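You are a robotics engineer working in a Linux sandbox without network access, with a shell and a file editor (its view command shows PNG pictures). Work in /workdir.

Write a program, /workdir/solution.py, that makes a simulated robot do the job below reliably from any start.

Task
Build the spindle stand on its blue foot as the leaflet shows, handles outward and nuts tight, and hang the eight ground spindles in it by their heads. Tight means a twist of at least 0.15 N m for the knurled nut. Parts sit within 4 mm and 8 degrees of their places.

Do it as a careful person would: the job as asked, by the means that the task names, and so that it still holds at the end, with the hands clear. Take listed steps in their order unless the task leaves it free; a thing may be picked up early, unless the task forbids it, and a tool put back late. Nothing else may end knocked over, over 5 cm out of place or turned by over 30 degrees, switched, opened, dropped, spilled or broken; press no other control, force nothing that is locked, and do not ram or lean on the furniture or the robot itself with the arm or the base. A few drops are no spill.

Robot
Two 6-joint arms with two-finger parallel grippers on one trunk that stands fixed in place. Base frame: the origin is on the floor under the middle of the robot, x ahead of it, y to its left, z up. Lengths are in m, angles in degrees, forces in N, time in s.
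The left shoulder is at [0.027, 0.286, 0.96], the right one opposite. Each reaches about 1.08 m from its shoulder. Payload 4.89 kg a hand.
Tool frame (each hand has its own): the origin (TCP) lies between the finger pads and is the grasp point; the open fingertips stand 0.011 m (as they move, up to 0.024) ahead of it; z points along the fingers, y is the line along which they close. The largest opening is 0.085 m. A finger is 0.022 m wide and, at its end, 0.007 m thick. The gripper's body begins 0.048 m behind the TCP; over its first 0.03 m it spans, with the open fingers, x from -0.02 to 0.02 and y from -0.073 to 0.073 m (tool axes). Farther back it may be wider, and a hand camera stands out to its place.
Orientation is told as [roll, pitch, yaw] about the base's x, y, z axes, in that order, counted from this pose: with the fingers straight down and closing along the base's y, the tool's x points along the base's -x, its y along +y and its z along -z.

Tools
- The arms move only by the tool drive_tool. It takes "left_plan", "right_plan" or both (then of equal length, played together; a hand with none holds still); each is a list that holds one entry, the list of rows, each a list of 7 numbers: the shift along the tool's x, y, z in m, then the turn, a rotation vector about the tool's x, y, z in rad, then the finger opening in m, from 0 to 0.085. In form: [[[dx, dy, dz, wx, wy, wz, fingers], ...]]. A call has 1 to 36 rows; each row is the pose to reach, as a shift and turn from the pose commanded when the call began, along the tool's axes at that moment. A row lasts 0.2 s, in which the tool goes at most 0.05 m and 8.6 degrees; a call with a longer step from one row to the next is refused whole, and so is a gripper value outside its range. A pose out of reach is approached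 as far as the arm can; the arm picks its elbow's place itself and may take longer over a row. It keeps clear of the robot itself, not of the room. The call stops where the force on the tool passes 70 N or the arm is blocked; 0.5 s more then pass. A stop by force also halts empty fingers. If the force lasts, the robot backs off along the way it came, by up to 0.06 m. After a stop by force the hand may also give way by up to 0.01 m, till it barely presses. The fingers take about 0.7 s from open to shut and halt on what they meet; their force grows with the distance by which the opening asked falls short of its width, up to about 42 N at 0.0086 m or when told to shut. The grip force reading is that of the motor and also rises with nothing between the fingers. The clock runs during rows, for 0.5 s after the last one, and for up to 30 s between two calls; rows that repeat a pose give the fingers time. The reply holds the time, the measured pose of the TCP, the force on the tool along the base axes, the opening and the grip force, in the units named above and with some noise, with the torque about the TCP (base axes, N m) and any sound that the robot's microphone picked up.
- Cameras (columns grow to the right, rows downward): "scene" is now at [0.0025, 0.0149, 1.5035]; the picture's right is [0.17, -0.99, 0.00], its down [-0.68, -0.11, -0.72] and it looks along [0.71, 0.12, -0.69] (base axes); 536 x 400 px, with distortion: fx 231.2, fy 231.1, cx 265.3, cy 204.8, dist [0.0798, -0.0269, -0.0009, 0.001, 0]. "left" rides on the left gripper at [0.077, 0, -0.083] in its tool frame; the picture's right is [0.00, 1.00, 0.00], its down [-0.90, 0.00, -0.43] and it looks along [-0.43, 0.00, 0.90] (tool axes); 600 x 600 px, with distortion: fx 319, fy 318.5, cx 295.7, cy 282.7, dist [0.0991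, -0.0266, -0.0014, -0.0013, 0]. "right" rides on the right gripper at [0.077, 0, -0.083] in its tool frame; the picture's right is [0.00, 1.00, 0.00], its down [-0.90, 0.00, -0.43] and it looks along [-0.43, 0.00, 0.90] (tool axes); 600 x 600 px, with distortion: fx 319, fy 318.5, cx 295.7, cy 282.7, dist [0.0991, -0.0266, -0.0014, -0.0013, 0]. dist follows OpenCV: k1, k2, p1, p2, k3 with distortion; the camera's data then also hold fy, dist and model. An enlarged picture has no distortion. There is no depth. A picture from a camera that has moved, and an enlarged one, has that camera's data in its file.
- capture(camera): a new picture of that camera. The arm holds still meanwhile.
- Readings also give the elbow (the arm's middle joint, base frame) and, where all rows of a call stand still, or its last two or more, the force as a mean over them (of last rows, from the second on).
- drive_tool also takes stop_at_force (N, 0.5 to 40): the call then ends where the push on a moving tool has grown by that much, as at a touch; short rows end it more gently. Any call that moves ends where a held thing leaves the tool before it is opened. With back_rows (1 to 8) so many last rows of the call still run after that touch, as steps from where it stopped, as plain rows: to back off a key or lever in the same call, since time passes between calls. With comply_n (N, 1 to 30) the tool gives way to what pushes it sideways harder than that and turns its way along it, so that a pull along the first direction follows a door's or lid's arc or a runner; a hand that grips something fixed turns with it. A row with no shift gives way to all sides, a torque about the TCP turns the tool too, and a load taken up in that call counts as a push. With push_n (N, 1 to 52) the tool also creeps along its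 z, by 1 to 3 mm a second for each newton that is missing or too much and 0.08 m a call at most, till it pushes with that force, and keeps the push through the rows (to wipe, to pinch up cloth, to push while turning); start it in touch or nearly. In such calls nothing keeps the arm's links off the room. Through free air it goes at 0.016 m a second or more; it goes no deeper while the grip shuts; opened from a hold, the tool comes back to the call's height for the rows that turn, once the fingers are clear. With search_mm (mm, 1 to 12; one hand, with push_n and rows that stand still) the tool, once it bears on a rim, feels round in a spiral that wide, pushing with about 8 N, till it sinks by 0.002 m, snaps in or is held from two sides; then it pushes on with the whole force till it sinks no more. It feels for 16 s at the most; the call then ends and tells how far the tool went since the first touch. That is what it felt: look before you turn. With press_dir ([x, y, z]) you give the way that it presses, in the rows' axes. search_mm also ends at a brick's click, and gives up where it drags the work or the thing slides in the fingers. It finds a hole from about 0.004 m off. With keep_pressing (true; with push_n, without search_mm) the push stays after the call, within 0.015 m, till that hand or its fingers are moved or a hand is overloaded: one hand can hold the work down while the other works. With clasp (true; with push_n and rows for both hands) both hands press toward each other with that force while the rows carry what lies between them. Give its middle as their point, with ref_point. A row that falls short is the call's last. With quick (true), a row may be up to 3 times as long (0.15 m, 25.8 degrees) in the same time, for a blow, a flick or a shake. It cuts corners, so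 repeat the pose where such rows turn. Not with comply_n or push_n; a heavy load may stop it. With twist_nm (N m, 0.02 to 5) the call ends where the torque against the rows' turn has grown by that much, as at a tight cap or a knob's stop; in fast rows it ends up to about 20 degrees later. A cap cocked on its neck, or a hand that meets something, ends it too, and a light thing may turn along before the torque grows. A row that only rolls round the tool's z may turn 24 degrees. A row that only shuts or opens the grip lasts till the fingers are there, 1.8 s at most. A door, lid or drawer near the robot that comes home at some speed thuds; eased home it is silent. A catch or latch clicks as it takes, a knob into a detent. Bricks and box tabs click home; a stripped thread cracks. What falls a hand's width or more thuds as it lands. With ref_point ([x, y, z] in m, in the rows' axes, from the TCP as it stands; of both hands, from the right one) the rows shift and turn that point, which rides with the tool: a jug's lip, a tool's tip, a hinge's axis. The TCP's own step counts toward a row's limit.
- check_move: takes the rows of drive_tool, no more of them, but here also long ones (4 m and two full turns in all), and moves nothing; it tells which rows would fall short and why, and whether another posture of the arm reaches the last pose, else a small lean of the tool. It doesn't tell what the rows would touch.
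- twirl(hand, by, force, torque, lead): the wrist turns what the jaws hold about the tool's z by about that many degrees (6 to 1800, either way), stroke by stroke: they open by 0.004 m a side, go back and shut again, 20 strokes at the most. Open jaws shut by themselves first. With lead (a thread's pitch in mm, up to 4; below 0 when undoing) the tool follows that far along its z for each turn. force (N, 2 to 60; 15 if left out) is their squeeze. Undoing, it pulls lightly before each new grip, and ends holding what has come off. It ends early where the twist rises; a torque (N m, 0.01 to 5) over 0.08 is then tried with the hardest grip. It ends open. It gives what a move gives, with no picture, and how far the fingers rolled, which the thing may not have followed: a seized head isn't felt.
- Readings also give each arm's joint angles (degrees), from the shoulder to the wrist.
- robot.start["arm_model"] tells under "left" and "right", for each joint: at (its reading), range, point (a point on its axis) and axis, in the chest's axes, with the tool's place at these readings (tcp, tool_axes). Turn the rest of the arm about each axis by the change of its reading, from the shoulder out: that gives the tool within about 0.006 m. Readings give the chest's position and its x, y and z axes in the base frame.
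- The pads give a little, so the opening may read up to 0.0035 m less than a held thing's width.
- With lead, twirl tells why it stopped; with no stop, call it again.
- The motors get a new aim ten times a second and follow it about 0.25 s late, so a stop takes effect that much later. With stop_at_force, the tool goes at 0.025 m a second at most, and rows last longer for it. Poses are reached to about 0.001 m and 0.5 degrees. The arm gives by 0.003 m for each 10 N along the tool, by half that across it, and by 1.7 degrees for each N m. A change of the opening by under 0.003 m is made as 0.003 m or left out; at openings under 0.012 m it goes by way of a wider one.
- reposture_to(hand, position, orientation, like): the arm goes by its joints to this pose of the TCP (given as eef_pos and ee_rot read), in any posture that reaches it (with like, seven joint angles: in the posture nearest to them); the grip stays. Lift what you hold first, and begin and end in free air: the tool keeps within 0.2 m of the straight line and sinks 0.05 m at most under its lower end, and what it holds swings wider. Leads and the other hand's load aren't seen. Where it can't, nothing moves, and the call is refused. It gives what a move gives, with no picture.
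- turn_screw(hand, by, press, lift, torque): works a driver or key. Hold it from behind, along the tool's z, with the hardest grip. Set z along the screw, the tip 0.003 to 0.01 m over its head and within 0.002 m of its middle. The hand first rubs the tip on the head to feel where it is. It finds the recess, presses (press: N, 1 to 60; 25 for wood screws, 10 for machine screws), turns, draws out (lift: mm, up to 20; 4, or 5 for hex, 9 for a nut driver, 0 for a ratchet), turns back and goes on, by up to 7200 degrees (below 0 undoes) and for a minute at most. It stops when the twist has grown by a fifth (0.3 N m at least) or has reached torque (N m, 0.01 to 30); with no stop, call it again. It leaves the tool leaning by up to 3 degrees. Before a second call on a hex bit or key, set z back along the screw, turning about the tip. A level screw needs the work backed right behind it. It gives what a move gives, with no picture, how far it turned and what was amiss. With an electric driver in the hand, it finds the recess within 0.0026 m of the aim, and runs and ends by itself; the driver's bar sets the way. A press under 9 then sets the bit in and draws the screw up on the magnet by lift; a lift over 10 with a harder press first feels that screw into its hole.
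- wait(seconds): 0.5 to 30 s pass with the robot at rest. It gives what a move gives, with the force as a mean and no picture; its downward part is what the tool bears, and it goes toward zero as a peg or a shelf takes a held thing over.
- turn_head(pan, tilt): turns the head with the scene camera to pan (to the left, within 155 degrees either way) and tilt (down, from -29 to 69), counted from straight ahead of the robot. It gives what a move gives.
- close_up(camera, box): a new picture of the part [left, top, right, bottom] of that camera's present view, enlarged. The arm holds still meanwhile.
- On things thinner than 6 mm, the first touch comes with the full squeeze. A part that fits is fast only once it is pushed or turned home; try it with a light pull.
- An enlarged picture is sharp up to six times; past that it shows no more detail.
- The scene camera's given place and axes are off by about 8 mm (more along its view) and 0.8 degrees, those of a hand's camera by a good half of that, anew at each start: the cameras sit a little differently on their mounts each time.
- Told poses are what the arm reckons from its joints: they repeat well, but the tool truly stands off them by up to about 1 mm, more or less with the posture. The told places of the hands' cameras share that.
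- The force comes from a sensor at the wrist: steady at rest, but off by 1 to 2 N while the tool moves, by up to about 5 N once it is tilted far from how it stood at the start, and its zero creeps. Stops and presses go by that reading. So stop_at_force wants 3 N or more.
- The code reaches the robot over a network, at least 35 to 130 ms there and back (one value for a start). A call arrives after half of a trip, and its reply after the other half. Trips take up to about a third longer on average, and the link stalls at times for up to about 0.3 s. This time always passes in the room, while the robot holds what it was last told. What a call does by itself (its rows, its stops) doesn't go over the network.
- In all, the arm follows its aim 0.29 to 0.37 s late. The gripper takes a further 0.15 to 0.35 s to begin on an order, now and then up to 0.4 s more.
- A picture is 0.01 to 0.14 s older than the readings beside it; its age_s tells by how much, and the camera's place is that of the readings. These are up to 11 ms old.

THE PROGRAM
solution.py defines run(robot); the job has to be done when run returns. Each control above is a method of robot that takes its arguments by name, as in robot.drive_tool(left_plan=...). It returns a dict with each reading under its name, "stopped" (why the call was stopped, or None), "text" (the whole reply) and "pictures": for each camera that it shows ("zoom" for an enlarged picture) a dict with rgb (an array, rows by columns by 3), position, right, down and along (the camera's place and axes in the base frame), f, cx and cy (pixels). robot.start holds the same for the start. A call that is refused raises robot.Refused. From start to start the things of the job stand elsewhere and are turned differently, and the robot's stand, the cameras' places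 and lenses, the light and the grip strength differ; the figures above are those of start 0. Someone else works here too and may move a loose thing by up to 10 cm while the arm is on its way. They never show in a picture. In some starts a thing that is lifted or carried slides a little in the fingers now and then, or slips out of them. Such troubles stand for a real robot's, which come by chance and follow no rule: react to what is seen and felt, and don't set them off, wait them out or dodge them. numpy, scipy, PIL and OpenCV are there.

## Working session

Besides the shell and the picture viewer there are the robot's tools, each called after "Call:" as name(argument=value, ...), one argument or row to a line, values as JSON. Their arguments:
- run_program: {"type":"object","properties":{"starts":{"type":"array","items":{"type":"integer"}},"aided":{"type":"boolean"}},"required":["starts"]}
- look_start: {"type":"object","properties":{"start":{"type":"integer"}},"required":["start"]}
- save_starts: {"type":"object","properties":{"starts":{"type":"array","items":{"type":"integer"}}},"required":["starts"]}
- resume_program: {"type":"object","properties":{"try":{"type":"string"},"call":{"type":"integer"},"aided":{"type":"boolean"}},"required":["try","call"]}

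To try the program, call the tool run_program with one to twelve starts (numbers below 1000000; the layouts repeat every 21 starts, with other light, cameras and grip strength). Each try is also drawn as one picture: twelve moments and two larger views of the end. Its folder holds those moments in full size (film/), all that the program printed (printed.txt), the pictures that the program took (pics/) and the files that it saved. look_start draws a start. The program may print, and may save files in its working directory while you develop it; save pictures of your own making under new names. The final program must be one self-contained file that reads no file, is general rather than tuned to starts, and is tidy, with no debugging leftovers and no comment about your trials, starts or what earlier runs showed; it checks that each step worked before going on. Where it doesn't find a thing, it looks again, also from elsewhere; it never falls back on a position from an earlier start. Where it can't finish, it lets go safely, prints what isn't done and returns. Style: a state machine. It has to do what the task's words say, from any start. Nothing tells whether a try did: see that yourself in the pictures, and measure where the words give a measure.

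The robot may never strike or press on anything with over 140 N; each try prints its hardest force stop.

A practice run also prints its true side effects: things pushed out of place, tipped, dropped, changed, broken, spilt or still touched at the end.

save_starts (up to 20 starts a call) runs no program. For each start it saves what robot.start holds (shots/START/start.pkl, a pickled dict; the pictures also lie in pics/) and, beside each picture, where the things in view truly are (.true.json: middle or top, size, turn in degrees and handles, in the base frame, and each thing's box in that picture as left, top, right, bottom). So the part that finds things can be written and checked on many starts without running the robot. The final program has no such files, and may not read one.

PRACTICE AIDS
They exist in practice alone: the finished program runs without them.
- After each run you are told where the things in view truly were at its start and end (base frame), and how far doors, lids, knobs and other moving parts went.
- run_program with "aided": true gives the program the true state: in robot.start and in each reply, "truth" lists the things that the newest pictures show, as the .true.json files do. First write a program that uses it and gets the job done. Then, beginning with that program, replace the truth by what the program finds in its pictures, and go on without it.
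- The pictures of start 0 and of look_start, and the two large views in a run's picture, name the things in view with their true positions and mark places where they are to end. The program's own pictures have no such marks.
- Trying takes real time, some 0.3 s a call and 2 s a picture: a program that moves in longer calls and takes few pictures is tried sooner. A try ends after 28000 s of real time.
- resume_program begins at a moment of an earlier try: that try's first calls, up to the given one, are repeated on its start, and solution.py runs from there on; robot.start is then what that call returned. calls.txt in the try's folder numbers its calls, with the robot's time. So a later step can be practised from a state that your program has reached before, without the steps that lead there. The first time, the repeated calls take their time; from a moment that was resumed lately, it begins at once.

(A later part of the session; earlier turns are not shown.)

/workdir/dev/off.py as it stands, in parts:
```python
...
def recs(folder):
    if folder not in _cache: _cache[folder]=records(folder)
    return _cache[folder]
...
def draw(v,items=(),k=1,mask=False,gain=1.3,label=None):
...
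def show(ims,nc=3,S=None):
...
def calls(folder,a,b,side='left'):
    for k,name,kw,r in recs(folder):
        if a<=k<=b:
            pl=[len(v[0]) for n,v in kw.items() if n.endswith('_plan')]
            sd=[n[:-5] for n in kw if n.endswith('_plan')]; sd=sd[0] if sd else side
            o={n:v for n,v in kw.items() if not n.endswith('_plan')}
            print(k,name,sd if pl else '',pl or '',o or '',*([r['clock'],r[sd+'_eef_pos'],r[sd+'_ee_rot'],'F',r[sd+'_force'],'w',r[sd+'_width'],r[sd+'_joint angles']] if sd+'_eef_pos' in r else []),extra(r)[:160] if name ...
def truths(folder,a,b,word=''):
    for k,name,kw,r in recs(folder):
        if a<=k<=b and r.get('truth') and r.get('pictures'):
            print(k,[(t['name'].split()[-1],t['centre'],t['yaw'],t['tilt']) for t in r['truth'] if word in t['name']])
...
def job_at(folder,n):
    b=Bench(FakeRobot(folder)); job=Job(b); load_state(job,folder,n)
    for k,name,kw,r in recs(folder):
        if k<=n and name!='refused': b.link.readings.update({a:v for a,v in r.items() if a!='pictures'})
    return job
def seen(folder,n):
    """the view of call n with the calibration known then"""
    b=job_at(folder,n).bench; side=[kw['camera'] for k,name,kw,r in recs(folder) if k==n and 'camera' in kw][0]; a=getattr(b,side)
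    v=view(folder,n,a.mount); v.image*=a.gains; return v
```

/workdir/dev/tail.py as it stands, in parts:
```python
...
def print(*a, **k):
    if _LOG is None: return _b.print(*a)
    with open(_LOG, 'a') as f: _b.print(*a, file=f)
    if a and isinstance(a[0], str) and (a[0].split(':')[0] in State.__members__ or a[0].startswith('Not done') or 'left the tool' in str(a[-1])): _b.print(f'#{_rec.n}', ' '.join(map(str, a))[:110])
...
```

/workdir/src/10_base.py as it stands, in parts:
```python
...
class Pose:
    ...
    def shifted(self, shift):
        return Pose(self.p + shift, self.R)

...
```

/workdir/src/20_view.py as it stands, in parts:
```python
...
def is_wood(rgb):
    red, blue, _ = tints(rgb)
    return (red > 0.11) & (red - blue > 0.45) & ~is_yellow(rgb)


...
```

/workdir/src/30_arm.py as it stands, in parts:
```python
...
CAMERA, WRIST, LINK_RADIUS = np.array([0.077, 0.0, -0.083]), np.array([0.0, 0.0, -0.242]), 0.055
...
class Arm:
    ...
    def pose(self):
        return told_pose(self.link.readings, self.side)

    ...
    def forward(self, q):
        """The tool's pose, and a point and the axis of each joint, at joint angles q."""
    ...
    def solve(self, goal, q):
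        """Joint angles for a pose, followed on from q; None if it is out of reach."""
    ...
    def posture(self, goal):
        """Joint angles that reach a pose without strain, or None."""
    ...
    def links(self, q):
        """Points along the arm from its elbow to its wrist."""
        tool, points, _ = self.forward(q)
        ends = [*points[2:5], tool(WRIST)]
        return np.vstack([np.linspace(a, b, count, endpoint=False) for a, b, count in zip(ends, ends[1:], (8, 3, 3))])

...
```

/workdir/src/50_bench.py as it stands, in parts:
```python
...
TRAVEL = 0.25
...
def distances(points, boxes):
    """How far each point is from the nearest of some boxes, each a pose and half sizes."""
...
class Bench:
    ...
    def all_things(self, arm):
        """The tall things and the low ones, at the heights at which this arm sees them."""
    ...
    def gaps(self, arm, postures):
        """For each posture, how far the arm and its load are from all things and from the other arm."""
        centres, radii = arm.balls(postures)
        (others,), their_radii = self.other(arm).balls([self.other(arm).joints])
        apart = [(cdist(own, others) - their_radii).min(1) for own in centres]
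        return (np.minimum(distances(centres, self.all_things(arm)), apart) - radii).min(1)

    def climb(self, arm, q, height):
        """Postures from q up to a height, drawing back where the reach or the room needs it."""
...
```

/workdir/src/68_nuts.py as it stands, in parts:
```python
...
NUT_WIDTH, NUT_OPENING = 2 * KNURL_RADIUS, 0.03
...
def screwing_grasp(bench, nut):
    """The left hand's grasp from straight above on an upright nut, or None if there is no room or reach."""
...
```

```bash
cd /workdir; grep -n "" runs/024_start28/log.txt | sed -n '20,62p' | cut -c1-170; cat > /tmp/a.py <<'E'
exec(open('dev/off.py').read())
f='024_start28'
truths(f,126,190,'leg')
ns=[k for k,name,kw,r in recs(f) if 126<=k<=190 and name in('capture','close_up')]
print(ns)
show([draw(seen(f,k),label=k) for k in ns[:12]],4,420)
E
python3 /tmp/a.py | cut -c1-330
```

```text
20:#66 foot [0.7591 0.1831 0.7692] -88.9987 0.8551 0.9312
21:#69 foot [0.757  0.1837 0.7678] -88.8806 0.8955 0.9438
22:#69 calibrated right 6 [ 1.0524  0.0646 -8.7672] [-0.156   0.0582  0.0334] [0.7519 0.1792 0.7729] -88.8293 0.0004
23:== #69 FETCH_LEG t=115 real=135 cpu=14
24:#74 legs [ 0.7669 -0.1197  0.7495] 6.9296 0.6481 [0.91, 0.93, 0.89, 0.93]
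25:#77 leg [0.4929 0.1026 0.    ] 0.9074
26:== #84 SEAT_LEG t=141 real=161 cpu=15
27:#87 leg in hand -21.0 0.4019 0.1471
28:#89 hover [-0.1098 -0.7454  0.    ] 0.7969
29:#89 leg in hand 20.0 0.8049 0.9706
30:#94 down False [ 0.2692  0.1121 -9.9535] [-0.5 -0.5  1.5]
31:#95 home [  0.9589   0.2291 -29.9233] [-0.2 -0.8  3. ]
32:#98 seated [-0.0306  0.1718  0.1143] 0.1271 0.8333
33:== #98 FETCH_LEG t=160 real=185 cpu=15
34:#101 leg [ 0.2565 -0.0218  0.    ] 0.8704
35:== #106 SEAT_LEG t=173 real=199 cpu=15
36:#109 leg in hand 0.0 1.1339 0.5
37:#111 hover [ 0.3862 -0.5541  0.    ] 1.0
38:#111 leg in hand 0.0 0.2001 0.8824
39:#114 down False [-0.3599 -0.1567 -9.8999] [ 0.2 -0.5  1.3]
40:#115 home [  0.5586  -0.0251 -29.1566] [ 0.5 -0.4  2.7]
41:#118 seated [-0.0095 -0.0296  0.5294] 0.1474 0.8519
42:== #118 FETCH_LEG t=190 real=223 cpu=16
43:#121 leg [ 0.2742 -0.066   0.    ] 0.8333
44:== #125 SEAT_LEG t=203 real=237 cpu=16
45:#128 leg in hand -1.0 0.4164 0.5882
46:#130 hover [-0.3536 -0.7507  0.    ] 0.8594
47:#130 leg in hand 0.0 0.5279 1.0
48:#132 down True [-0.1017 -0.3389 -0.7935] [-0.4 -0.4  2.3]
49:#133 touch [-0.6477 -0.1152 -0.0008] 0.6406 1.0
50:   [134 drive_tool] the left tool went since the first touch: [-0.0013, -0.0006, -0.0014]
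51:#140 down True [-0.6483  0.5145 -1.249 ] [-0.1 -0.7  2.3]
52:#141 touch [-4.6933  0.0771  0.0232] 0.5156 1.0
53:#147 down True [-0.4905 -0.3155 -0.251 ] [-0.6 -0.2  1.7]
54:#148 touch [-0.4543 -0.6893 -0.001 ] 0.7969 1.0
55:   [149 drive_tool] the left tool went since the first touch: [-0.0006, 0.0002, -0.0018]
56:#152 down True [ 0.2176  0.0186 -1.8095] [-0.2 -0.3  2.1]
57:#153 touch [-3.5821 -0.0021  0.0012] 0.5 1.0
58:#159 down True [ 0.3179 -0.1021 -0.7988] [-0.1 -0.3  1.8]
59:#160 touch [-0.4553 -0.1658  0.0003] 0.7031 1.0
60:   [161 drive_tool] the left tool went since the first touch: [0.0007, -0.0002, -0.0022]
61:#167 down True [ 0.3659  0.0298 -2.5022] [ 0.2 -0.8  2.5]
62:#168 touch [-2.5534 -0.0483 -0.0037] 0.5 1.0
128 [('leg', [0.802, 0.275, 0.824], 1.0, 0), ('leg', [0.805, 0.085, 0.824], 1.0, 0), ('leg', [0.703, 0.275, 0.924], 1.0, 0), ('leg', [0.78, -0.21, 0.83], -83.0, 0)]
130 [('leg', [0.802, 0.275, 0.824], 1.0, 0), ('leg', [0.805, 0.085, 0.824], 1.0, 0), ('leg', [0.701, 0.274, 0.879], 1.0, 1), ('leg', [0.78, -0.21, 0.83], -83.0, 0)]
133 [('leg', [0.802, 0.275, 0.824], 1.0, 0), ('leg', [0.805, 0.085, 0.824], 1.0, 0), ('leg', [0.7, 0.273, 0.854], 1.0, 0), ('leg', [0.78, -0.21, 0.83], -83.0, 0)]
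141 [('leg', [0.802, 0.275, 0.824], 1.0, 0), ('leg', [0.805, 0.085, 0.824], 1.0, 0), ('leg', [0.703, 0.274, 0.854], 1.0, 5), ('leg', [0.78, -0.21, 0.83], -83.0, 0)]
148 [('leg', [0.802, 0.275, 0.824], 1.0, 0), ('leg', [0.805, 0.085, 0.824], 1.0, 0), ('leg', [0.706, 0.272, 0.853], 1.0, 5), ('leg', [0.78, -0.21, 0.83], -83.0, 0)]
153 [('leg', [0.802, 0.275, 0.824], 1.0, 0), ('leg', [0.805, 0.085, 0.824], 1.0, 0), ('leg', [0.709, 0.273, 0.853], 1.0, 9), ('leg', [0.78, -0.21, 0.83], -83.0, 0)]
160 [('leg', [0.802, 0.275, 0.824], 1.0, 0), ('leg', [0.805, 0.085, 0.824], 1.0, 0), ('leg', [0.713, 0.273, 0.852], 1.0, 9), ('leg', [0.78, -0.21, 0.83], -83.0, 0)]
168 [('leg', [0.802, 0.275, 0.824], 1.0, 0), ('leg', [0.805, 0.085, 0.824], 1.0, 0), ('leg', [0.717, 0.273, 0.851], 1.0, 14), ('leg', [0.78, -0.21, 0.83], -83.0, 0)]
175 [('leg', [0.802, 0.275, 0.824], 1.0, 0), ('leg', [0.805, 0.085, 0.824], 1.0, 0), ('leg', [0.655, 0.461, 1.059], 1.0, 15), ('leg', [0.78, -0.21, 0.83], -83.0, 0)]
180 [('leg', [0.802, 0.275, 0.824], 1.0, 0), ('leg', [0.805, 0.085, 0.824], 1.0, 0), ('leg', [0.709, 0.274, 0.928], 1.0, 14), ('leg', [0.78, -0.21, 0.83], -83.0, 0)]
182 [('leg', [0.802, 0.275, 0.824], 1.0, 0), ('leg', [0.805, 0.085, 0.824], 1.0, 0), ('leg', [0.709, 0.272, 0.885], 1.0, 15), ('leg', [0.78, -0.21, 0.83], -83.0, 0)]
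189 [('leg', [0.802, 0.275, 0.824], 1.0, 0), ('leg', [0.805, 0.085, 0.824], 1.0, 0), ('leg', [-0.366, 0.333, 0.006], 2.0, 90), ('leg', [0.78, -0.21, 0.83], -83.0, 0)]
[128, 130, 133, 141, 148, 153, 160, 168, 175, 180, 182, 189]
```

View /workdir/pics/m.png

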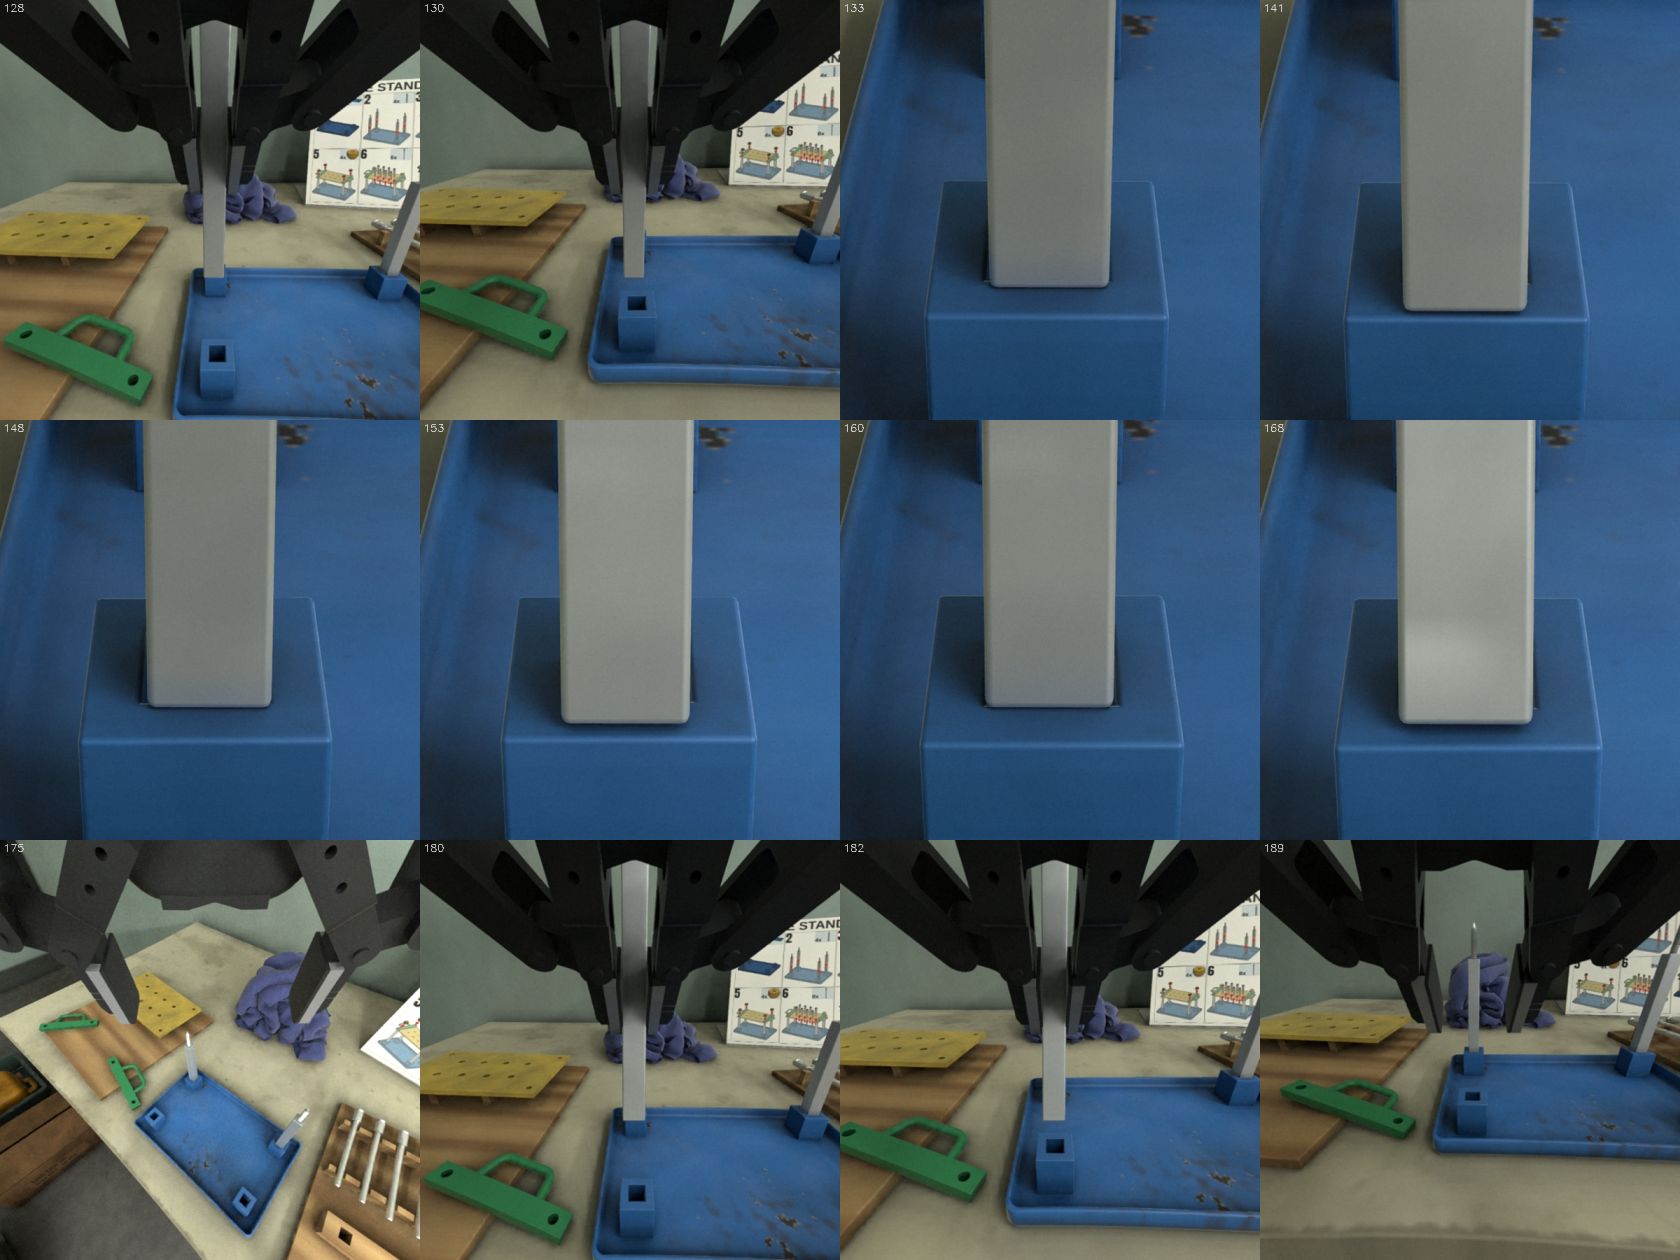

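```bash
cd /workdir; for d in runs/023* runs/024*; do echo -n "${d#runs/}: "; awk '/SEAT_LEG/{p=1} /FETCH_PLATE/{exit} p&&/ down /{printf "%s%s %s %s %s | ", substr($3,1,1), $4,$5,$6,$7} p&&/ touch /{printf "(touch %s %s %s) ", $3,$4,$5} p&&/went since/{printf "FEEL "}' $d/log.txt | tr -d '[]' | sed -E 's/(\.[0-9])[0-9]+/\1/g'; echo; done; grep -h "leg in hand" runs/024*/log.txt | awk '{printf "%s/%.1f/%.2f ", $5,$6,$7}'
```

```text
023_start10: T-0.0 -0.1 -0.1 0.9 | (touch -2.4 -0.4 -0.0) F 0.5 0.1 -9.9 | T0.2 0.9 0.6 0.7 | (touch -1.9 0.7 -0.0) F 0.4 -0.1 -9.8 | T 0.3 -0.0 -1.4 | (touch -1.2 0.0 -0.0) F 0.3 0.1 -9.6 | F 0.8 0.2 -10.5 | FEEL 
023_start3: T-0.6 0.5 -1.2 -0.2 | (touch -0.0 -0.1 -0.0) FEEL T 0.2 0.2 -0.1 | (touch 2.1 0.2 0.0) F 0.4 -0.0 -10.3 | F-0.0 0.2 -9.6 -0.1 | F 0.7 0.1 -9.7 | 
023_start4: T0.7 0.1 0.0 0.1 | (touch  2.8 -0.3) F 0.1 -0.0 -9.6 | T-0.8 0.3 -1.7 -1.3 | (touch -0.2 -0.2 0.0) FEEL T-0.0 -0.2 0.1 -0.2 | (touch  0.1 -0.3) FEEL T0.6 0.0 1.3 -0.3 | (touch  1.6 0.1) F 0.6 0.1 -9.4 | 
023_start5: T-0.0 -0.1 -0.2 -0.7 | (touch -2.1 -0.8 0.0) F 0.4 -0.2 -10.0 | T 0.6 0.4 -0.0 | (touch -1.6 -0.0 -0.0) F 0.5 0.1 -8.9 | T 0.3 -0.0 -1.3 | (touch -1.1 -0.4 -0.0) F 0.7 0.3 -9.0 | F 0.7 0.0 -9.3 | FEEL 
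023_start6: T 0.8 -0.0 -0.3 | (touch -0.2 -0.1 0.0) FEEL F 1.0 -0.2 -9.6 | T-0.7 0.2 -0.7 0.7 | (touch -1.4 0.1 -0.0) F 0.8 0.3 -8.9 | F 0.6 -0.0 -9.6 | 
023_start7: T0.1 0.1 0.0  | (touch -0.5 -0.4 0.0) FEEL T-0.1 0.0 -0.0  | (touch -0.4 -0.3 0.0) FEEL T 0.6 0.4 -1.2 | (touch -0.1 0.3 0.0) FEEL T-0.2 -0.0 -0.6  | (touch -1.2 0.1 0.0) F 0.4 0.4 -8.8 | 
023_start8: T0.1 0.5 0.5  | (touch -1.0 0.0 -0.0) F 0.3 -0.3 -8.8 | T 0.0 -0.3 0.1 | (touch -0.7 -0.6 -0.0) FEEL F 0.5 -0.3 -9.4 | F 0.4 -0.1 -9.8 | 
023_start9: T-0.6 0.1 0.3  | (touch -2.2 -0.2 0.0) F 0.2 0.0 -9.9 | T 0.5 0.3 -0.4 | (touch -0.4 0.4 0.0) FEEL T-0.3 0.7 -1.0  | (touch -1.0 0.6 -0.0) F 0.4 0.0 -8.7 | F 0.4 0.2 -10.1 | 
024_start28: F 0.2 0.1 -9.9 | F-0.3 -0.1 -9.8  | T-0.1 -0.3 -0.7 -0.4 | (touch -0.6 -0.1 -0.0) FEEL T-0.6 0.5 -1.2  | (touch -4.6 0.0 0.0) T-0.4 -0.3 -0.2  | (touch -0.4 -0.6 -0.0) FEEL T 0.2 0.0 -1.8 | (touch -3.5 -0.0 0.0) T 0.3 -0.1 -0.7 | (touch -0.4 -0.1 0.0) FEEL T 0.3 0.0 -2.5 | (touch -2.5 -0.0 -0.0) T 0.2 -0.1 -6.7 | FEEL 
024_start30: T 0.1 -0.1 0.1 | (touch -2.1 -0.5 0.0) F 0.6 -0.0 -9.7 | T-0.1 0.0 0.0 0.6 | (touch -3.1 -0.6 0.0) F 0.6 -0.0 -10.0 | T 0.3 0.0 -0.9 | (touch -0.9 -0.5 -0.0) F 0.5 -0.3 -9.4 | F 0.2 0.3 -10.6 | 
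024_start31: T 0.1 0.0 -0.1 | (touch  3.5 0.1) F 0.4 -0.0 -10.3 | T-0.1 -0.2 0.0 -0.8 | (touch 3.0 0.6 0.0) F 0.2 0.4 -9.6 | T-0.0 -0.0 2.0 -0.7 | (touch  2.1 -0.6) F 0.0 0.1 -9.2 | F 0.1 0.2 -8.9 | 
024_start32: 
024_start33: T 0.3 -0.1 -0.1 | (touch -1.1 -0.6 0.0) T 0.0 0.2 -0.5 | (touch -0.5 0.3 0.0) FEEL T 1.0 0.4 -8.9 | FEEL F 0.7 0.3 -10.1 | F 0.4 0.0 -10.6 | 
024_start34: T 0.4 0.1 -1.0 | (touch -0.4 -0.2 -0.0) FEEL F 0.9 0.1 -10.2 | T 0.5 -0.1 -2.0 | (touch  0.0 -0.3) FEEL F -0.0 -0.2 -10.0 | 
024_start35: T-0.1 0.8 0.0 0. | (touch -2.9 0.2 -0.0) F 0.4 -0.0 -9.8 | T 0.9 -0.6 -1.4 | (touch -1.5 -0.7 0.0) T 0.6 0.4 -1.6 | (touch -1.0 0.0 -0.0) T-0.0 0.2 1.1  | (touch 0.5 0.1 0.0) FEEL T-0.1 -0.1 -1.4  | (touch -2.2 -0.1 -0.0) T 0.7 0.1 -1.1 | (touch  0.0 -0.5) FEEL F 0.1 -0.1 -9.6 | 
024_start36: T 0.0 -0.0 0.0 | (touch -1.3 -0.1 -0.0) T-0.1 0.2 -0.2 3.4 | (touch -0.9 -0.1 -0.0) FEEL T 0.0 0.0 -1.4 | (touch -5.5 -0.8 -0.0) T 1.2 0.3 -4.9 | (touch  0.0 -0.0) FEEL FEEL T-0.1 0.1 -0.9 3.4 | (touch -2.5 -0.7 -0.0) T 0.3 0.1 -1.1 | (touch -0.5 0.0 -0.0) FEEL F 1.0 0.0 -9.6 | F 0.7 -0.0 -10.1 | 
024_start37: T-0.2 0.4 0.1 0.4 | (touch -2.2 -0.2 -0.0) F 0.5 0.0 -9.8 | T 0.2 -0.8 -1.0 | (touch -2.0 -1.7 0.0) F 0.5 0.3 -9.7 | F 0.0 0.2 -9.1 | 
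024_start38: T 0.5 -0.0 0.3 | (touch  3.4 -0.0) F 0.3 -0.0 -10.2 | T-0.1 -0.1 -0.2 -2.2 | (touch  1.9 -0.6) F 0.5 -0.0 -9.0 | T 0.3 -0.1 2.2 | (touch  3.0 -0.1) F 1.1 -0.1 -9.9 | F-0.1 -0.0 -9.9 -0.7 | 
024_start39: T 0.4 -0.1 0.6 | (touch -1.1 -0.6 -0.0) F 0.4 -0.1 -9.4 | F 0.8 0.2 -9.6 | F 1.5 0.1 -9.5 | T 0.0 -0.0 -0.2 | (touch  0.0 -0.1) FEEL 
024_start40: T0.5 0.0 0.2 -0.3 | (touch  1.5 -0.0) F 0.5 -0.1 -9.8 | F-0.4 0.0 -9.3  | T0.1 0.2 0.3  | (touch 0.1 0.5 0.0) FEEL F 0.3 -0.0 -9.4 | 
-21.0/0.4/0.15 20.0/0.8/0.97 0.0/1.1/0.50 0.0/0.2/0.88 -1.0/0.4/0.59 0.0/0.5/1.00 2.0/0.2/0.82 0.0/0.3/0.65 3.0/0.3/0.71 2.0/0.3/0.76 2.0/0.1/0.65 2.0/0.1/0.62 3.0/0.2/0.85 -1.0/0.2/1.00 -1.0/0.3/0.79 0.0/0.7/1.00 -3.0/0.1/0.29 -3.0/0.2/0.47 -3.0/0.0/0.00 -2.0/0.2/0.32 -3.0/0.1/0.24 -1.0/0.2/1.00 -1.0/0.6/0.82 -1.0/0.0/1.00 1.0/0.2/0.68 0.0/0.0/0.71 33.0/0.5/0.71 1.0/0.1/0.94 0.0/0.2/1.00 0.0/0.2/1.00 -2.0/0.4/0.88 -1.0/0.4/1.00 0.0/0.5/0.71 0.0/0.3/0.71 1.0/0.0/0.71 0.0/0.1/0.71 0.0/0.3/0.94 0.0/0.7/1.00 -1.0/0.2/0.94 0.0/0.0/1.00 2.0/0.1/0.41 2.0/0.0/0.62 3.0/0.2/0.71 2.0/0.2/1.00 2.0/0.4/0.79 0.0/0.6/1.00 -1.0/0.3/0.82 0.0/0.3/1.00 1.0/0.5/0.62 1.0/0.2/0.71 1.0/0.3/0.59 2.0/0.3/0.71 1.0/0.1/0.94 -1.0/0.1/1.00 0.0/0.2/0.85 0.0/0.5/1.00 1.0/0.7/0.71 2.0/0.3/0.71 1.0/0.5/0.79 1.0/0.1/1.00 -1.0/0.3/0.88 -1.0/0.7/1.00 -2.0/0.1/0.65 -2.0/0.1/0.76 -3.0/0.1/0.71 -2.0/0.1/0.71 -3.0/0.5/0.85 0.0/0.3/1.00 -1.0/0.2/0.88 0.0/0.4/1.00 1.0/0.2/0.65 1.0/0.4/0.71 2.0/0.3/0.71 1.0/0.2/0.71 1.0/0.5/0.94 0.0/0.3/1.00 -2.0/0.2/0.94 0.0/0.3/1.00 -1.0/0.9/0.35 -1.0/0.6/0.71 0.0/0.7/0.35 -1.0/1.2/0.71 -2.0/0.2/0.94 -1.0/0.2/1.00 -1.0/0.4/0.82 0.0/0.1/1.00 
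```

```bash
cd /workdir; head -12 runs/024_start32/log.txt | cut -c1-200; echo; grep -E "legs|foot|calib|slid" runs/024_start37/log.txt | cut -c1-200; cat > /tmp/a.py <<'E'
exec(open('dev/off.py').read())
ims=[]
f='024_start32'
for k,name,kw,r in recs(f):
    if name=='capture' and k<=12:
        v=seen(f,k); ims.append(draw(v,label=k,gain=1))
        b=job_at(f,k).bench
        m=v.image.copy(); m[is_wood(v.image)]=(255,0,0); v.image=m
        if kw['camera']=='right' and len(ims)<3: ims.append(draw(v,gain=1))
f='024_start37'
for k,name,kw,r in recs(f):
    if name=='capture' and (k==39 or 85<k<105): print(k); ims.append(draw(seen(f,k),label=k,gain=1))
show(ims[:9],3,500)
E
python3 /tmp/a.py | cut -c1-330
```

```text
== #0 SURVEY t=0 real=0 cpu=0
#5 foot [0.8331 0.2513 0.7724] -22.5923 0.9306 0.8938
#10 rack [ 0.4531 -0.1967  0.75  ] 24.0 0.0924
#13 rack [ 0.6611 -0.3487  0.75  ] -24.0 0.0808
#16 rack [ 0.5251 -0.4087  0.75  ] -24.0 0.057
SURVEY: the rack was not found
== #16 RECOVER t=20 real=22 cpu=2
== #16 SURVEY t=20 real=22 cpu=2
#21 foot [0.8328 0.2514 0.7726] -22.5355 0.9354 0.875
#26 rack [ 0.4528 -0.1926  0.75  ] 24.0 0.0928
#29 rack [ 0.6648 -0.3486  0.75  ] -24.0 0.0813
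#32 rack [ 0.5248 -0.4086  0.75  ] -24.0 0.0573

#5 foot [0.8149 0.1622 0.7678] -87.1697 0.9394 0.8188
#15 foot [0.8159 0.1624 0.7675] -87.2235 0.8592 0.8654
#18 foot [0.8153 0.1627 0.7677] -87.2319 0.9217 0.8375
#21 foot [0.8147 0.162  0.7677] -87.2454 0.8717 0.8535
#24 foot [0.8175 0.1604 0.7683] -87.272 0.9207 0.8812
#27 foot [0.8188 0.1613 0.7692] -87.3351 0.8607 0.7688
#30 foot [0.8184 0.1631 0.7686] -87.2889 0.8826 0.8
#30 calibrated left 6 [-1.3608  2.5767 -5.0015] [-0.0282  0.2129 -0.0375] [0.8153 0.1622 0.7733] -87.1129 0.0005
#33 foot [0.8152 0.1621 0.7734] -87.1275 0.9511 0.8188
PLACE_FOOT: the foot is no longer where it was
#43 foot [0.871  0.1732 0.7734] -86.9406 0.9548 0.8375
#46 foot [0.8711 0.173  0.7733] -86.9732 0.9497 0.8375
#59 slid 0.024 [-0.07  0.12  0.21]
#64 foot [0.7446 0.178  0.7735] -89.7598 0.9502 0.8562
#69 foot [0.7417 0.185  0.7786] -89.6299 0.8382 0.95
#72 foot [0.7378 0.1738 0.7768] -89.6657 0.869 0.9375
#75 foot [0.7485 0.1698 0.7778] -89.7555 0.8515 0.9496
#78 foot [0.7372 0.1733 0.773 ] -89.8522 0.8354 0.9392
#81 foot [0.7376 0.1736 0.7713] -89.836 0.8215 0.875
#84 foot [0.7375 0.1733 0.7743] -89.7058 0.8578 0.8544
#84 calibrated right 6 [-2.8264  3.2926  7.5193] [-0.417   0.0892  0.195 ] [0.7458 0.178  0.7735] -89.798 0.0003
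#89 legs [ 0.779  -0.1291  0.7493] -5.6511 0.625 [0.85, 0.59, 0.83, 0.89]
#92 legs [ 0.7796 -0.1292  0.7493] -5.46 0.6265 [0.8, 0.67, 0.61, 0.85]
#95 legs [ 0.7789 -0.1287  0.7493] -5.7901 0.6019 [0.87, 0.85, 0.83, 0.63]
39
89
92
95
98
```

View /workdir/pics/m.png

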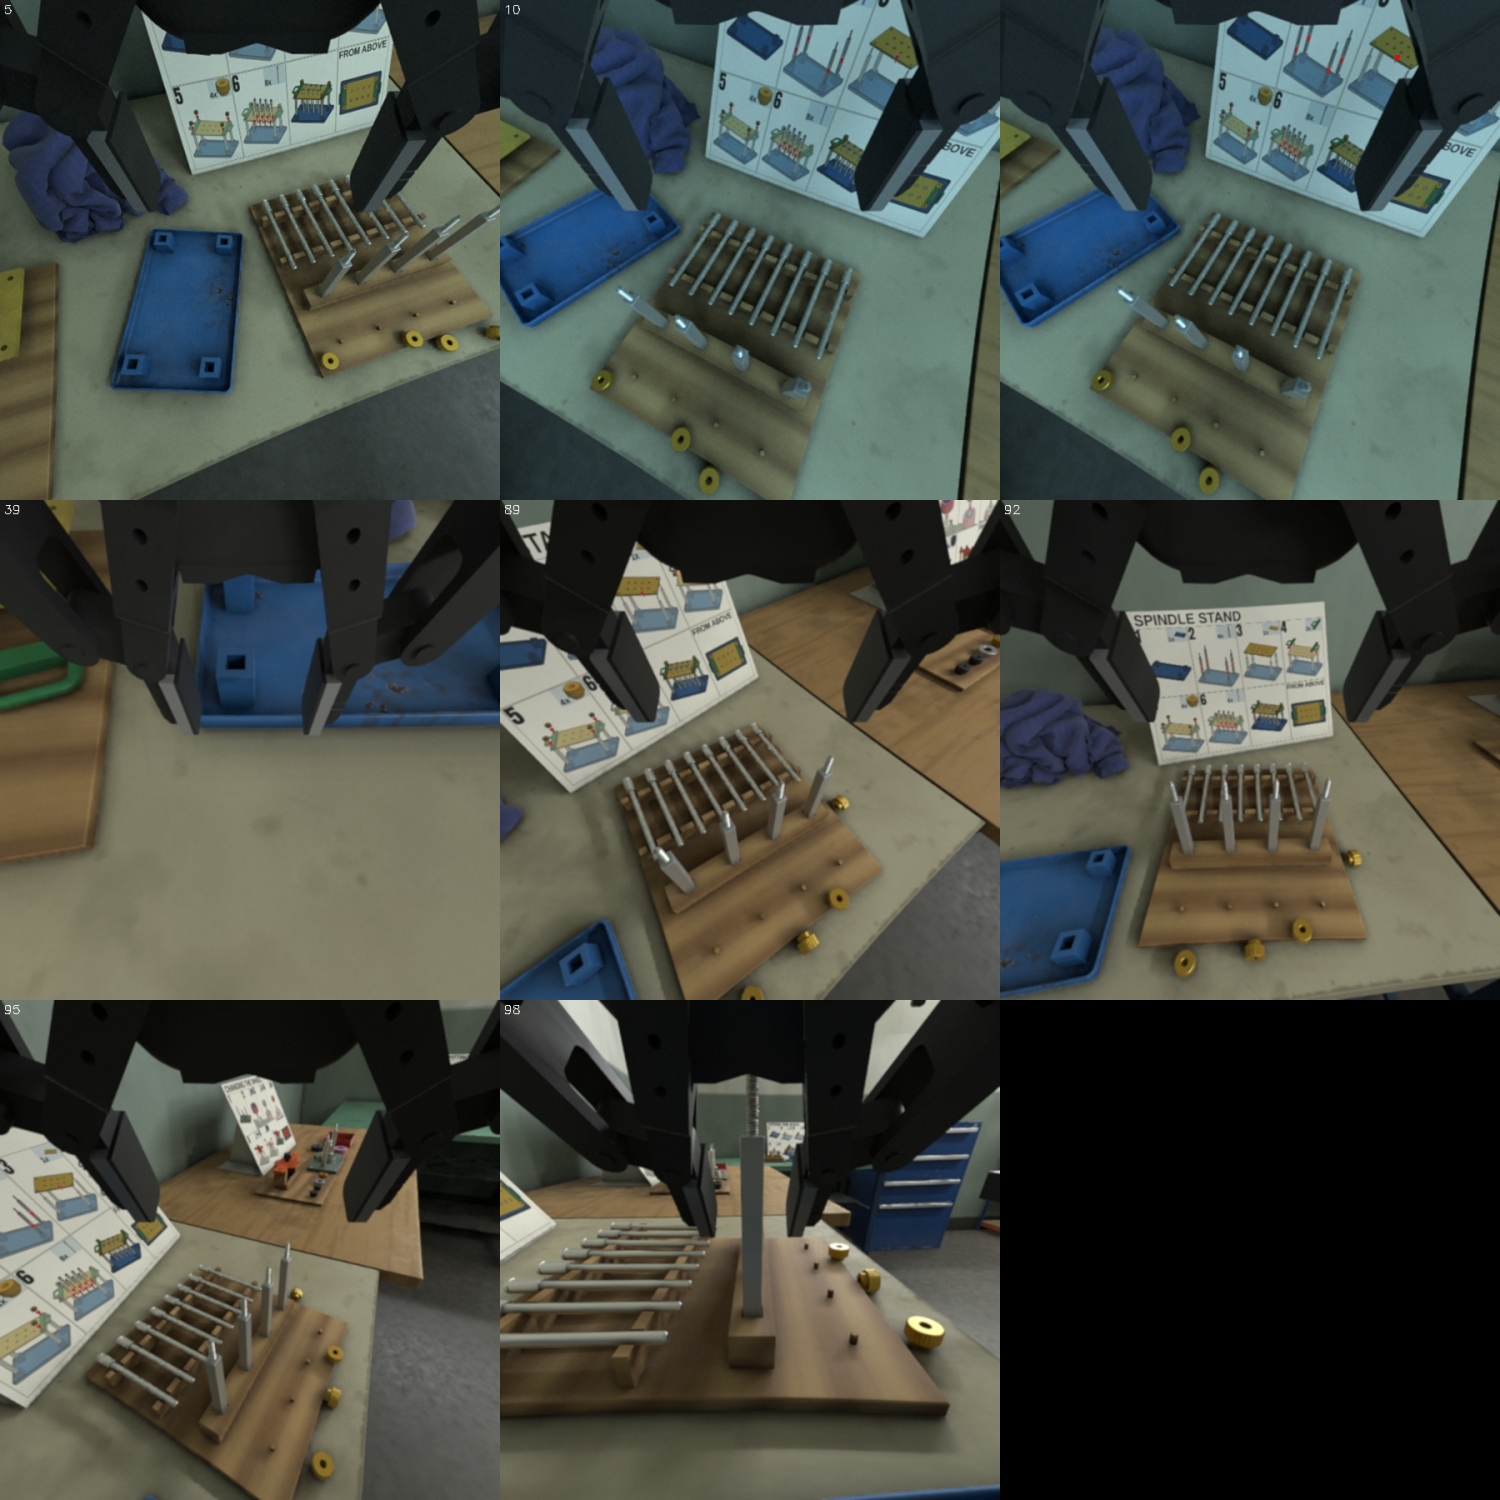

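```bash
cd /workdir; grep -h " legs " runs/024_start28/log.txt | cut -c1-120| head -5; sed -n '/== #2[3-5][0-9] /,/== #258/p' runs/024_start39/log.txt | grep -v "nut guess" | cut -c1-200 | head -16;  sed -n '/== #3[0-4][0-9] /,/== #343/p' runs/024_start40/log.txt | grep -v "nut guess" | cut -c1-260 | head -24; cat > /tmp/a.py <<'E'
exec(open('dev/off.py').read())
calls('024_start40',338,344,'right')
calls('024_start35',200,208)
for f,n in (('024_start39',257),):
    job=job_at(f,n); b=job.bench; arm=b.left
    print(job.state, job.nut.p, b.rack.p, b.rack.yaw, [x.p for x in b.loose_nuts])
    goal=screwing_grasp(b,job.nut).shifted(0.03*Z); print(goal.p, goal.yaw)
    arm.opening=NUT_OPENING
    start,end=arm.solve(arm.pose, arm.joints), arm.posture(goal)
    print(np.degrees(start),np.degrees(end))
    for height in b.top + TRAVEL + np.arange(0, 0.21, 0.05):
        up, down = b.climb(arm, start, height), b.climb(arm, end, height)[::-1]
        count = int(np.degrees(np.abs(down[0] - up[-1]) * [2, 2, 2, 1, 1, 0.7]).max()) + 2
        across = np.linspace(up[-1], down[0], count)
        print(height,len(up),len(down),arm.forward(down[0])[0].p,b.gaps(arm, [*across[::3], across[-1]]).round(3))
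E
python3 /tmp/a.py | cut -c1-330
```

```text
#74 legs [ 0.7669 -0.1197  0.7495] 6.9296 0.6481 [0.91, 0.93, 0.89, 0.93]
#202 legs [ 0.767  -0.12    0.7495] 7.1044 0.4877 [0.43, 0.31, 0.35, 0.89]
#205 legs [ 0.7677 -0.1194  0.7495] 6.9089 0.4028 [0.24, 0.31, 0.37, 0.93]
#208 legs [ 0.7667 -0.119   0.7495] 6.8677 0.4074 [0.26, 0.26, 0.13, 0.59]
#220 legs [ 0.7669 -0.1202  0.7495] 7.1033 0.4799 [0.46, 0.19, 0.3, 0.85]
== #233 SEAT_HANDLE t=378 real=476 cpu=22
#236 stand by plate [-0.7413 -0.0051  0.    ] -0.0363 0.8824
#236 handle in hand [-3.0563 -0.7554 -1.0494] 0.4382 0.7941
#238 lowered [ 0.4412 -0.1174 -0.1361] [-0.6  0.2  0.2] [-0.05 -0.05 -0.01]
#241 handle seated [ 0.3279 -0.5875 -0.2135] 0.669 0.725
== #241 FIND_NUT t=390 real=494 cpu=22
#246 rack by block [2.7926 1.1015 0.    ] 0.0219 0.7604
#246 nuts [array([ 0.7127, -0.0581,  0.757 ]), array([ 0.7587, -0.3121,  0.757 ]), array([ 0.6707, -0.2041,  0.757 ]), array([ 0.6967, -0.1401,  0.757 ])]
#255 nut [ 0.7121 -0.0596  0.7592] [-0.024  -0.0088  0.9997] 1.4651 0.7872
== #255 FETCH_NUT t=411 real=514 cpu=23
FETCH_NUT: there is no free way for the left arm
== #257 RECOVER t=416 real=518 cpu=23
#260 stand by yellow 0.9321 [0.7408 0.1255 0.879 ] -89.8462 0.5694
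#262 nut on stud [-0.0007  0.0139  8.7471] 0.3553
#262 nut on stud [ 0.0467  0.1451 -0.8165] 0.3421
#262   hangs [-2. -2.  0.] 0.05
== #302 SET_NUT t=488 real=599 cpu=22
#305 stand by plate [ 0.2068 -0.2954  0.    ] -0.1228 0.9897
#306 nut in hand [0.453  0.5158 0.0031] 0.8103
#311 on stud [-0.2491  0.1255  4.8977] [ 1.5 -0.9  1.6]
== #311 TIGHTEN_NUT t=499 real=619 cpu=23
#312 twirled 1040.0 None [ 0.9608 -0.8582 19.5342]
#313 twirled 900.0 None [ 0.6608 -1.0582 16.6342]
#314 twirled 227.0 the twist at the wrist rose to the torque asked for [ 0.9608 -1.1582 17.2342]
#315 nut on stud [-0.1842  0.0215  0.8451] 0.9737
== #316 FIND_NUT t=663 real=933 cpu=23
#321 rack by block [0.15   0.5014 0.    ] 0.006 0.6667
#321 nuts [array([ 0.7388, -0.2379,  0.7575]), array([ 0.6928, -0.1979,  0.7575]), array([ 0.6508, -0.0959,  0.7575])]
#330 nut [ 0.6503 -0.0939  0.7452] [ 0.0227  0.0021 -0.9997] 178.6968 0.8358
== #330 TURN_NUT t=684 real=953 cpu=24
#330 plan 4.44 pick [-0.1736  0.002  -0.9848] 0.022 [ 0.    0.   22.51] place lean 70 [ 0.4726  0.8122 -0.342 ] [-0.078   0.06    0.0126] 98.7021 10
#335 nut close [ 0.1654 -0.1985 -0.1375] 0.978
   [342 drive_tool] the right forearm leant on something, up to 46 N | stops so far: 1 | stopped in row 27 (right hand): the arm was blocked (forearm on something outside); the commanded pose is now the measured one
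TURN_NUT: the right arm was stopped: stopped in row 27 (right hand): the arm was blocked (forearm on something outside); the commanded pose is now the measured one
== #342 RECOVER t=716 real=986 cpu=27
   [343 drive_tool] stops so far: 1
   [344 drive_tool] stops so far: 1
   [345 drive_tool] stops so far: 1
   [347 drive_tool] stops so far: 1
   [349 drive_tool] stops so far: 1
338 drive_tool right [5]  702.6 [0.6545, -0.0942, 0.8076] [-0.1, -9.9, -179.9] F [-1.3, -0.3, -0.5] w 0.0216 [16.3, 40.9, 0.0, 83.1, 114.5, 87.2, -164.0] 
339 check_move right [29]  every row is in reach
340 drive_tool right [29]  709.4 [0.7532, -0.0721, 0.9584] [29.7, -23.5, 8.1] F [-0.9, -0.3, -1.2] w 0.0216 [7.5, 32.1, 0.0, 90.0, 145.2, 60.1, -0.7] 
341 check_move right [27]  every row is in reach
342 drive_tool right [27]  715.5 [0.7041, -0.096, 0.8032] [-0.6, 69.9, -120.6] F [0.5, -0.5, -2.2] w 0.0216 [-0.7, 58.3, 0.0, 105.8, 217.3, 35.0, 148.7] the right forearm leant on something, up to 46 N | stops so far: 1 | stopped in row 27 (right hand): the arm was blocked (forearm on something outside); the com
343 drive_tool right [1]  717.0 [0.7039, -0.0958, 0.8036] [-0.5, 69.9, -120.5] F [-0.1, -0.2, -1.8] w 0.0336 [-0.7, 58.3, 0.0, 105.8, 217.3, 35.0, 148.7] stops so far: 1
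344 drive_tool right [3] {'stop_at_force': 15} 719.5 [0.6853, -0.1284, 0.817] [-0.6, 69.9, -120.6] F [1.0, -0.8, -2.1] w 0.0336 [-4.4, 54.8, 0.0, 111.8, 216.3, 32.1, 144.5] stops so far: 1
200 drive_tool left [6]  330.2 [0.8436, 0.5695, 0.8728] [64.0, 0.0, -85.1] F [1.4, 0.1, -3.7] w 0.006 [-26.3, 50.3, 0.0, 100.3, 212.9, 70.9, -99.8] 
201 check_move right [19]  every row is in reach
202 drive_tool right [19]  334.8 [0.6471, 0.2088, 1.0813] [0.0, -20.0, 36.4] F [-0.3, 0.2, -0.7] w 0.0853 [38.2, 41.4, 0.0, 49.2, 110.6, 90.6, 1.7] 
203 capture   {'camera': 'right'} 
204 check_move right [8]  every row is in reach
205 drive_tool right [8]  337.2 [0.686, 0.1847, 1.0812] [0.0, -19.9, 81.0] F [-0.6, 0.9, 0.4] w 0.0853 [30.9, 46.2, 0.0, 39.1, 98.4, 74.9, -48.3] 
206 capture   {'camera': 'right'} 
207 drive_tool left [6] {'stop_at_force': 20} 343.3 [0.8436, 0.5691, 0.9933] [64.0, 0.0, -85.1] F [0.8, 0.2, -3.8] w 0.006 [-26.3, 36.9, 0.0, 100.7, 199.9, 70.9, -99.7] 
208 check_move left [10]  every row is in reach
State.RECOVER [ 0.7121 -0.0596  0.7595] [ 0.7674 -0.1685  0.7483] 2.3976308133679645 [array([ 0.7587, -0.3121,  0.757 ]), array([ 0.6707, -0.2041,  0.757 ]), array([ 0.6967, -0.1401,  0.757 ])]
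[ 0.7121 -0.0596  0.808 ] -171.333740763381
[-24.2809  -6.2189 102.1985  96.0306  89.8726 -24.182 ] [ 26.8065  53.499   61.0503 114.55    90.0045  35.4707]
0.9890281036958789 1 3 [ 0.7121 -0.0596  0.848 ] [0.315 0.305 0.294 0.283 0.272 0.261 0.249 0.237 0.225 0.213 0.201 0.188 0.176 0.163 0.151 0.139 0.127 0.115 0.103 0.093 0.085 0.078 0.07  0.063 0.055 0.047 0.038 0.03  0.021 0.012 0.003 0.    0.
 0.    0.    0.    0.    0.    0.004 0.009]
1.0390281036958788 1 3 [ 0.7121 -0.0596  0.848 ] [0.315 0.305 0.294 0.283 0.272 0.261 0.249 0.237 0.225 0.213 0.201 0.188 0.176 0.163 0.151 0.139 0.127 0.115 0.103 0.093 0.085 0.078 0.07  0.063 0.055 0.047 0.038 0.03  0.021 0.012 0.003 0.    0.
 0.    0.    0.    0.    0.    0.004 0.009]
1.0890281036958789 1 3 [ 0.7121 -0.0596  0.848 ] [0.315 0.305 0.294 0.283 0.272 0.261 0.249 0.237 0.225 0.213 0.201 0.188 0.176 0.163 0.151 0.139 0.127 0.115 0.103 0.093 0.085 0.078 0.07  0.063 0.055 0.047 0.038 0.03  0.021 0.012 0.003 0.    0.
 0.    0.    0.    0.    0.    0.004 0.009]
1.139028103695879 3 3 [ 0.7121 -0.0596  0.848 ] [0.339 0.329 0.318 0.307 0.296 0.284 0.272 0.26  0.248 0.236 0.223 0.211 0.199 0.186 0.174 0.162 0.149 0.137 0.126 0.115 0.106 0.097 0.089 0.081 0.072 0.063 0.054 0.044 0.034 0.024 0.014 0.004 0.
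 0.    0.    0.    0.    0.    0.    0.009]
1.189028103695879 6 3 [ 0.7121 -0.0596  0.848 ] [0.379 0.368 0.357 0.345 0.333 0.321 0.309 0.296 0.283 0.27  0.257 0.244 0.231 0.218 0.205 0.192 0.179 0.166 0.154 0.142 0.132 0.122 0.112 0.102 0.091 0.08  0.069 0.058 0.047 0.035 0.023 0.011 0.
 0.    0.    0.    0.    0.    0.003 0.009]
```

```bash
cd /workdir; cat > /tmp/a.py <<'E'
exec(open('dev/off.py').read())
f='024_start40'
for n in (342,376):
    job=job_at(f,n); b=job.bench; arm=b.right
    print(np.degrees(arm.joints), arm.pose.p, b.link.readings['right_elbow'], b.rack.p, b.stand.p)
    tool,points,axes=arm.forward(arm.joints); print(points, axes, tool(WRIST))
    print(distances(arm.links(arm.joints), b.all_things(arm)).round(3))
E
python3 /tmp/a.py | cut -c1-330; ls runs/024_start40/film
```

```text
[ -0.7  58.3 105.8 217.3  35.  148.7] [ 0.7041 -0.096   0.8032] [0.4219, -0.4178, 1.1839] [ 0.793  -0.1376  0.749 ] [0.7413 0.1962 0.7735]
[[ 0.0599 -0.42    0.96  ]
 [ 0.0616 -0.282   0.96  ]
 [ 0.4215 -0.4174  1.1833]
 [ 0.5289 -0.4187  0.8064]
 [ 0.5305 -0.2917  0.8064]
 [ 0.6374 -0.2112  0.8521]] [[ 0.      0.      1.    ]
 [ 0.0122  0.9999  0.    ]
 [ 0.0122  0.9999 -0.    ]
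 [-0.0122 -0.9999 -0.    ]
 [-0.599   0.0073 -0.8007]
 [ 0.4692  0.8135 -0.3436]] [ 0.5905 -0.2925  0.8865]
[0.476 0.427 0.379 0.33  0.282 0.233 0.185 0.138 0.093 0.093 0.092 0.092 0.103 0.123]
[ -0.7  58.4 105.6 217.4  34.9 148.3] [ 0.7046 -0.0953  0.8028] [0.4221, -0.4169, 1.1818] [ 0.7927 -0.1374  0.749 ] [0.7419 0.196  0.7735]
[[ 0.0599 -0.42    0.96  ]
 [ 0.0616 -0.282   0.96  ]
 [ 0.4219 -0.4174  1.1827]
 [ 0.53   -0.4187  0.8059]
 [ 0.5315 -0.2917  0.8059]
 [ 0.6382 -0.2111  0.8521]] [[ 0.      0.      1.    ]
 [ 0.0122  0.9999  0.    ]
 [ 0.0122  0.9999  0.    ]
 [-0.0122 -0.9999 -0.    ]
 [-0.5962  0.0073 -0.8028]
 [ 0.4693  0.8145 -0.3412]] [ 0.5913 -0.2926  0.8863]
[0.475 0.427 0.378 0.329 0.281 0.232 0.184 0.137 0.092 0.091 0.091 0.091 0.102 0.122]
00_0s.png
01_27s.png
02_63s.png
03_98s.png
04_124s.png
05_183s.png
06_232s.png
07_346s.png
08_429s.png
09_626s.png
10_866s.png
11_957s.png
```

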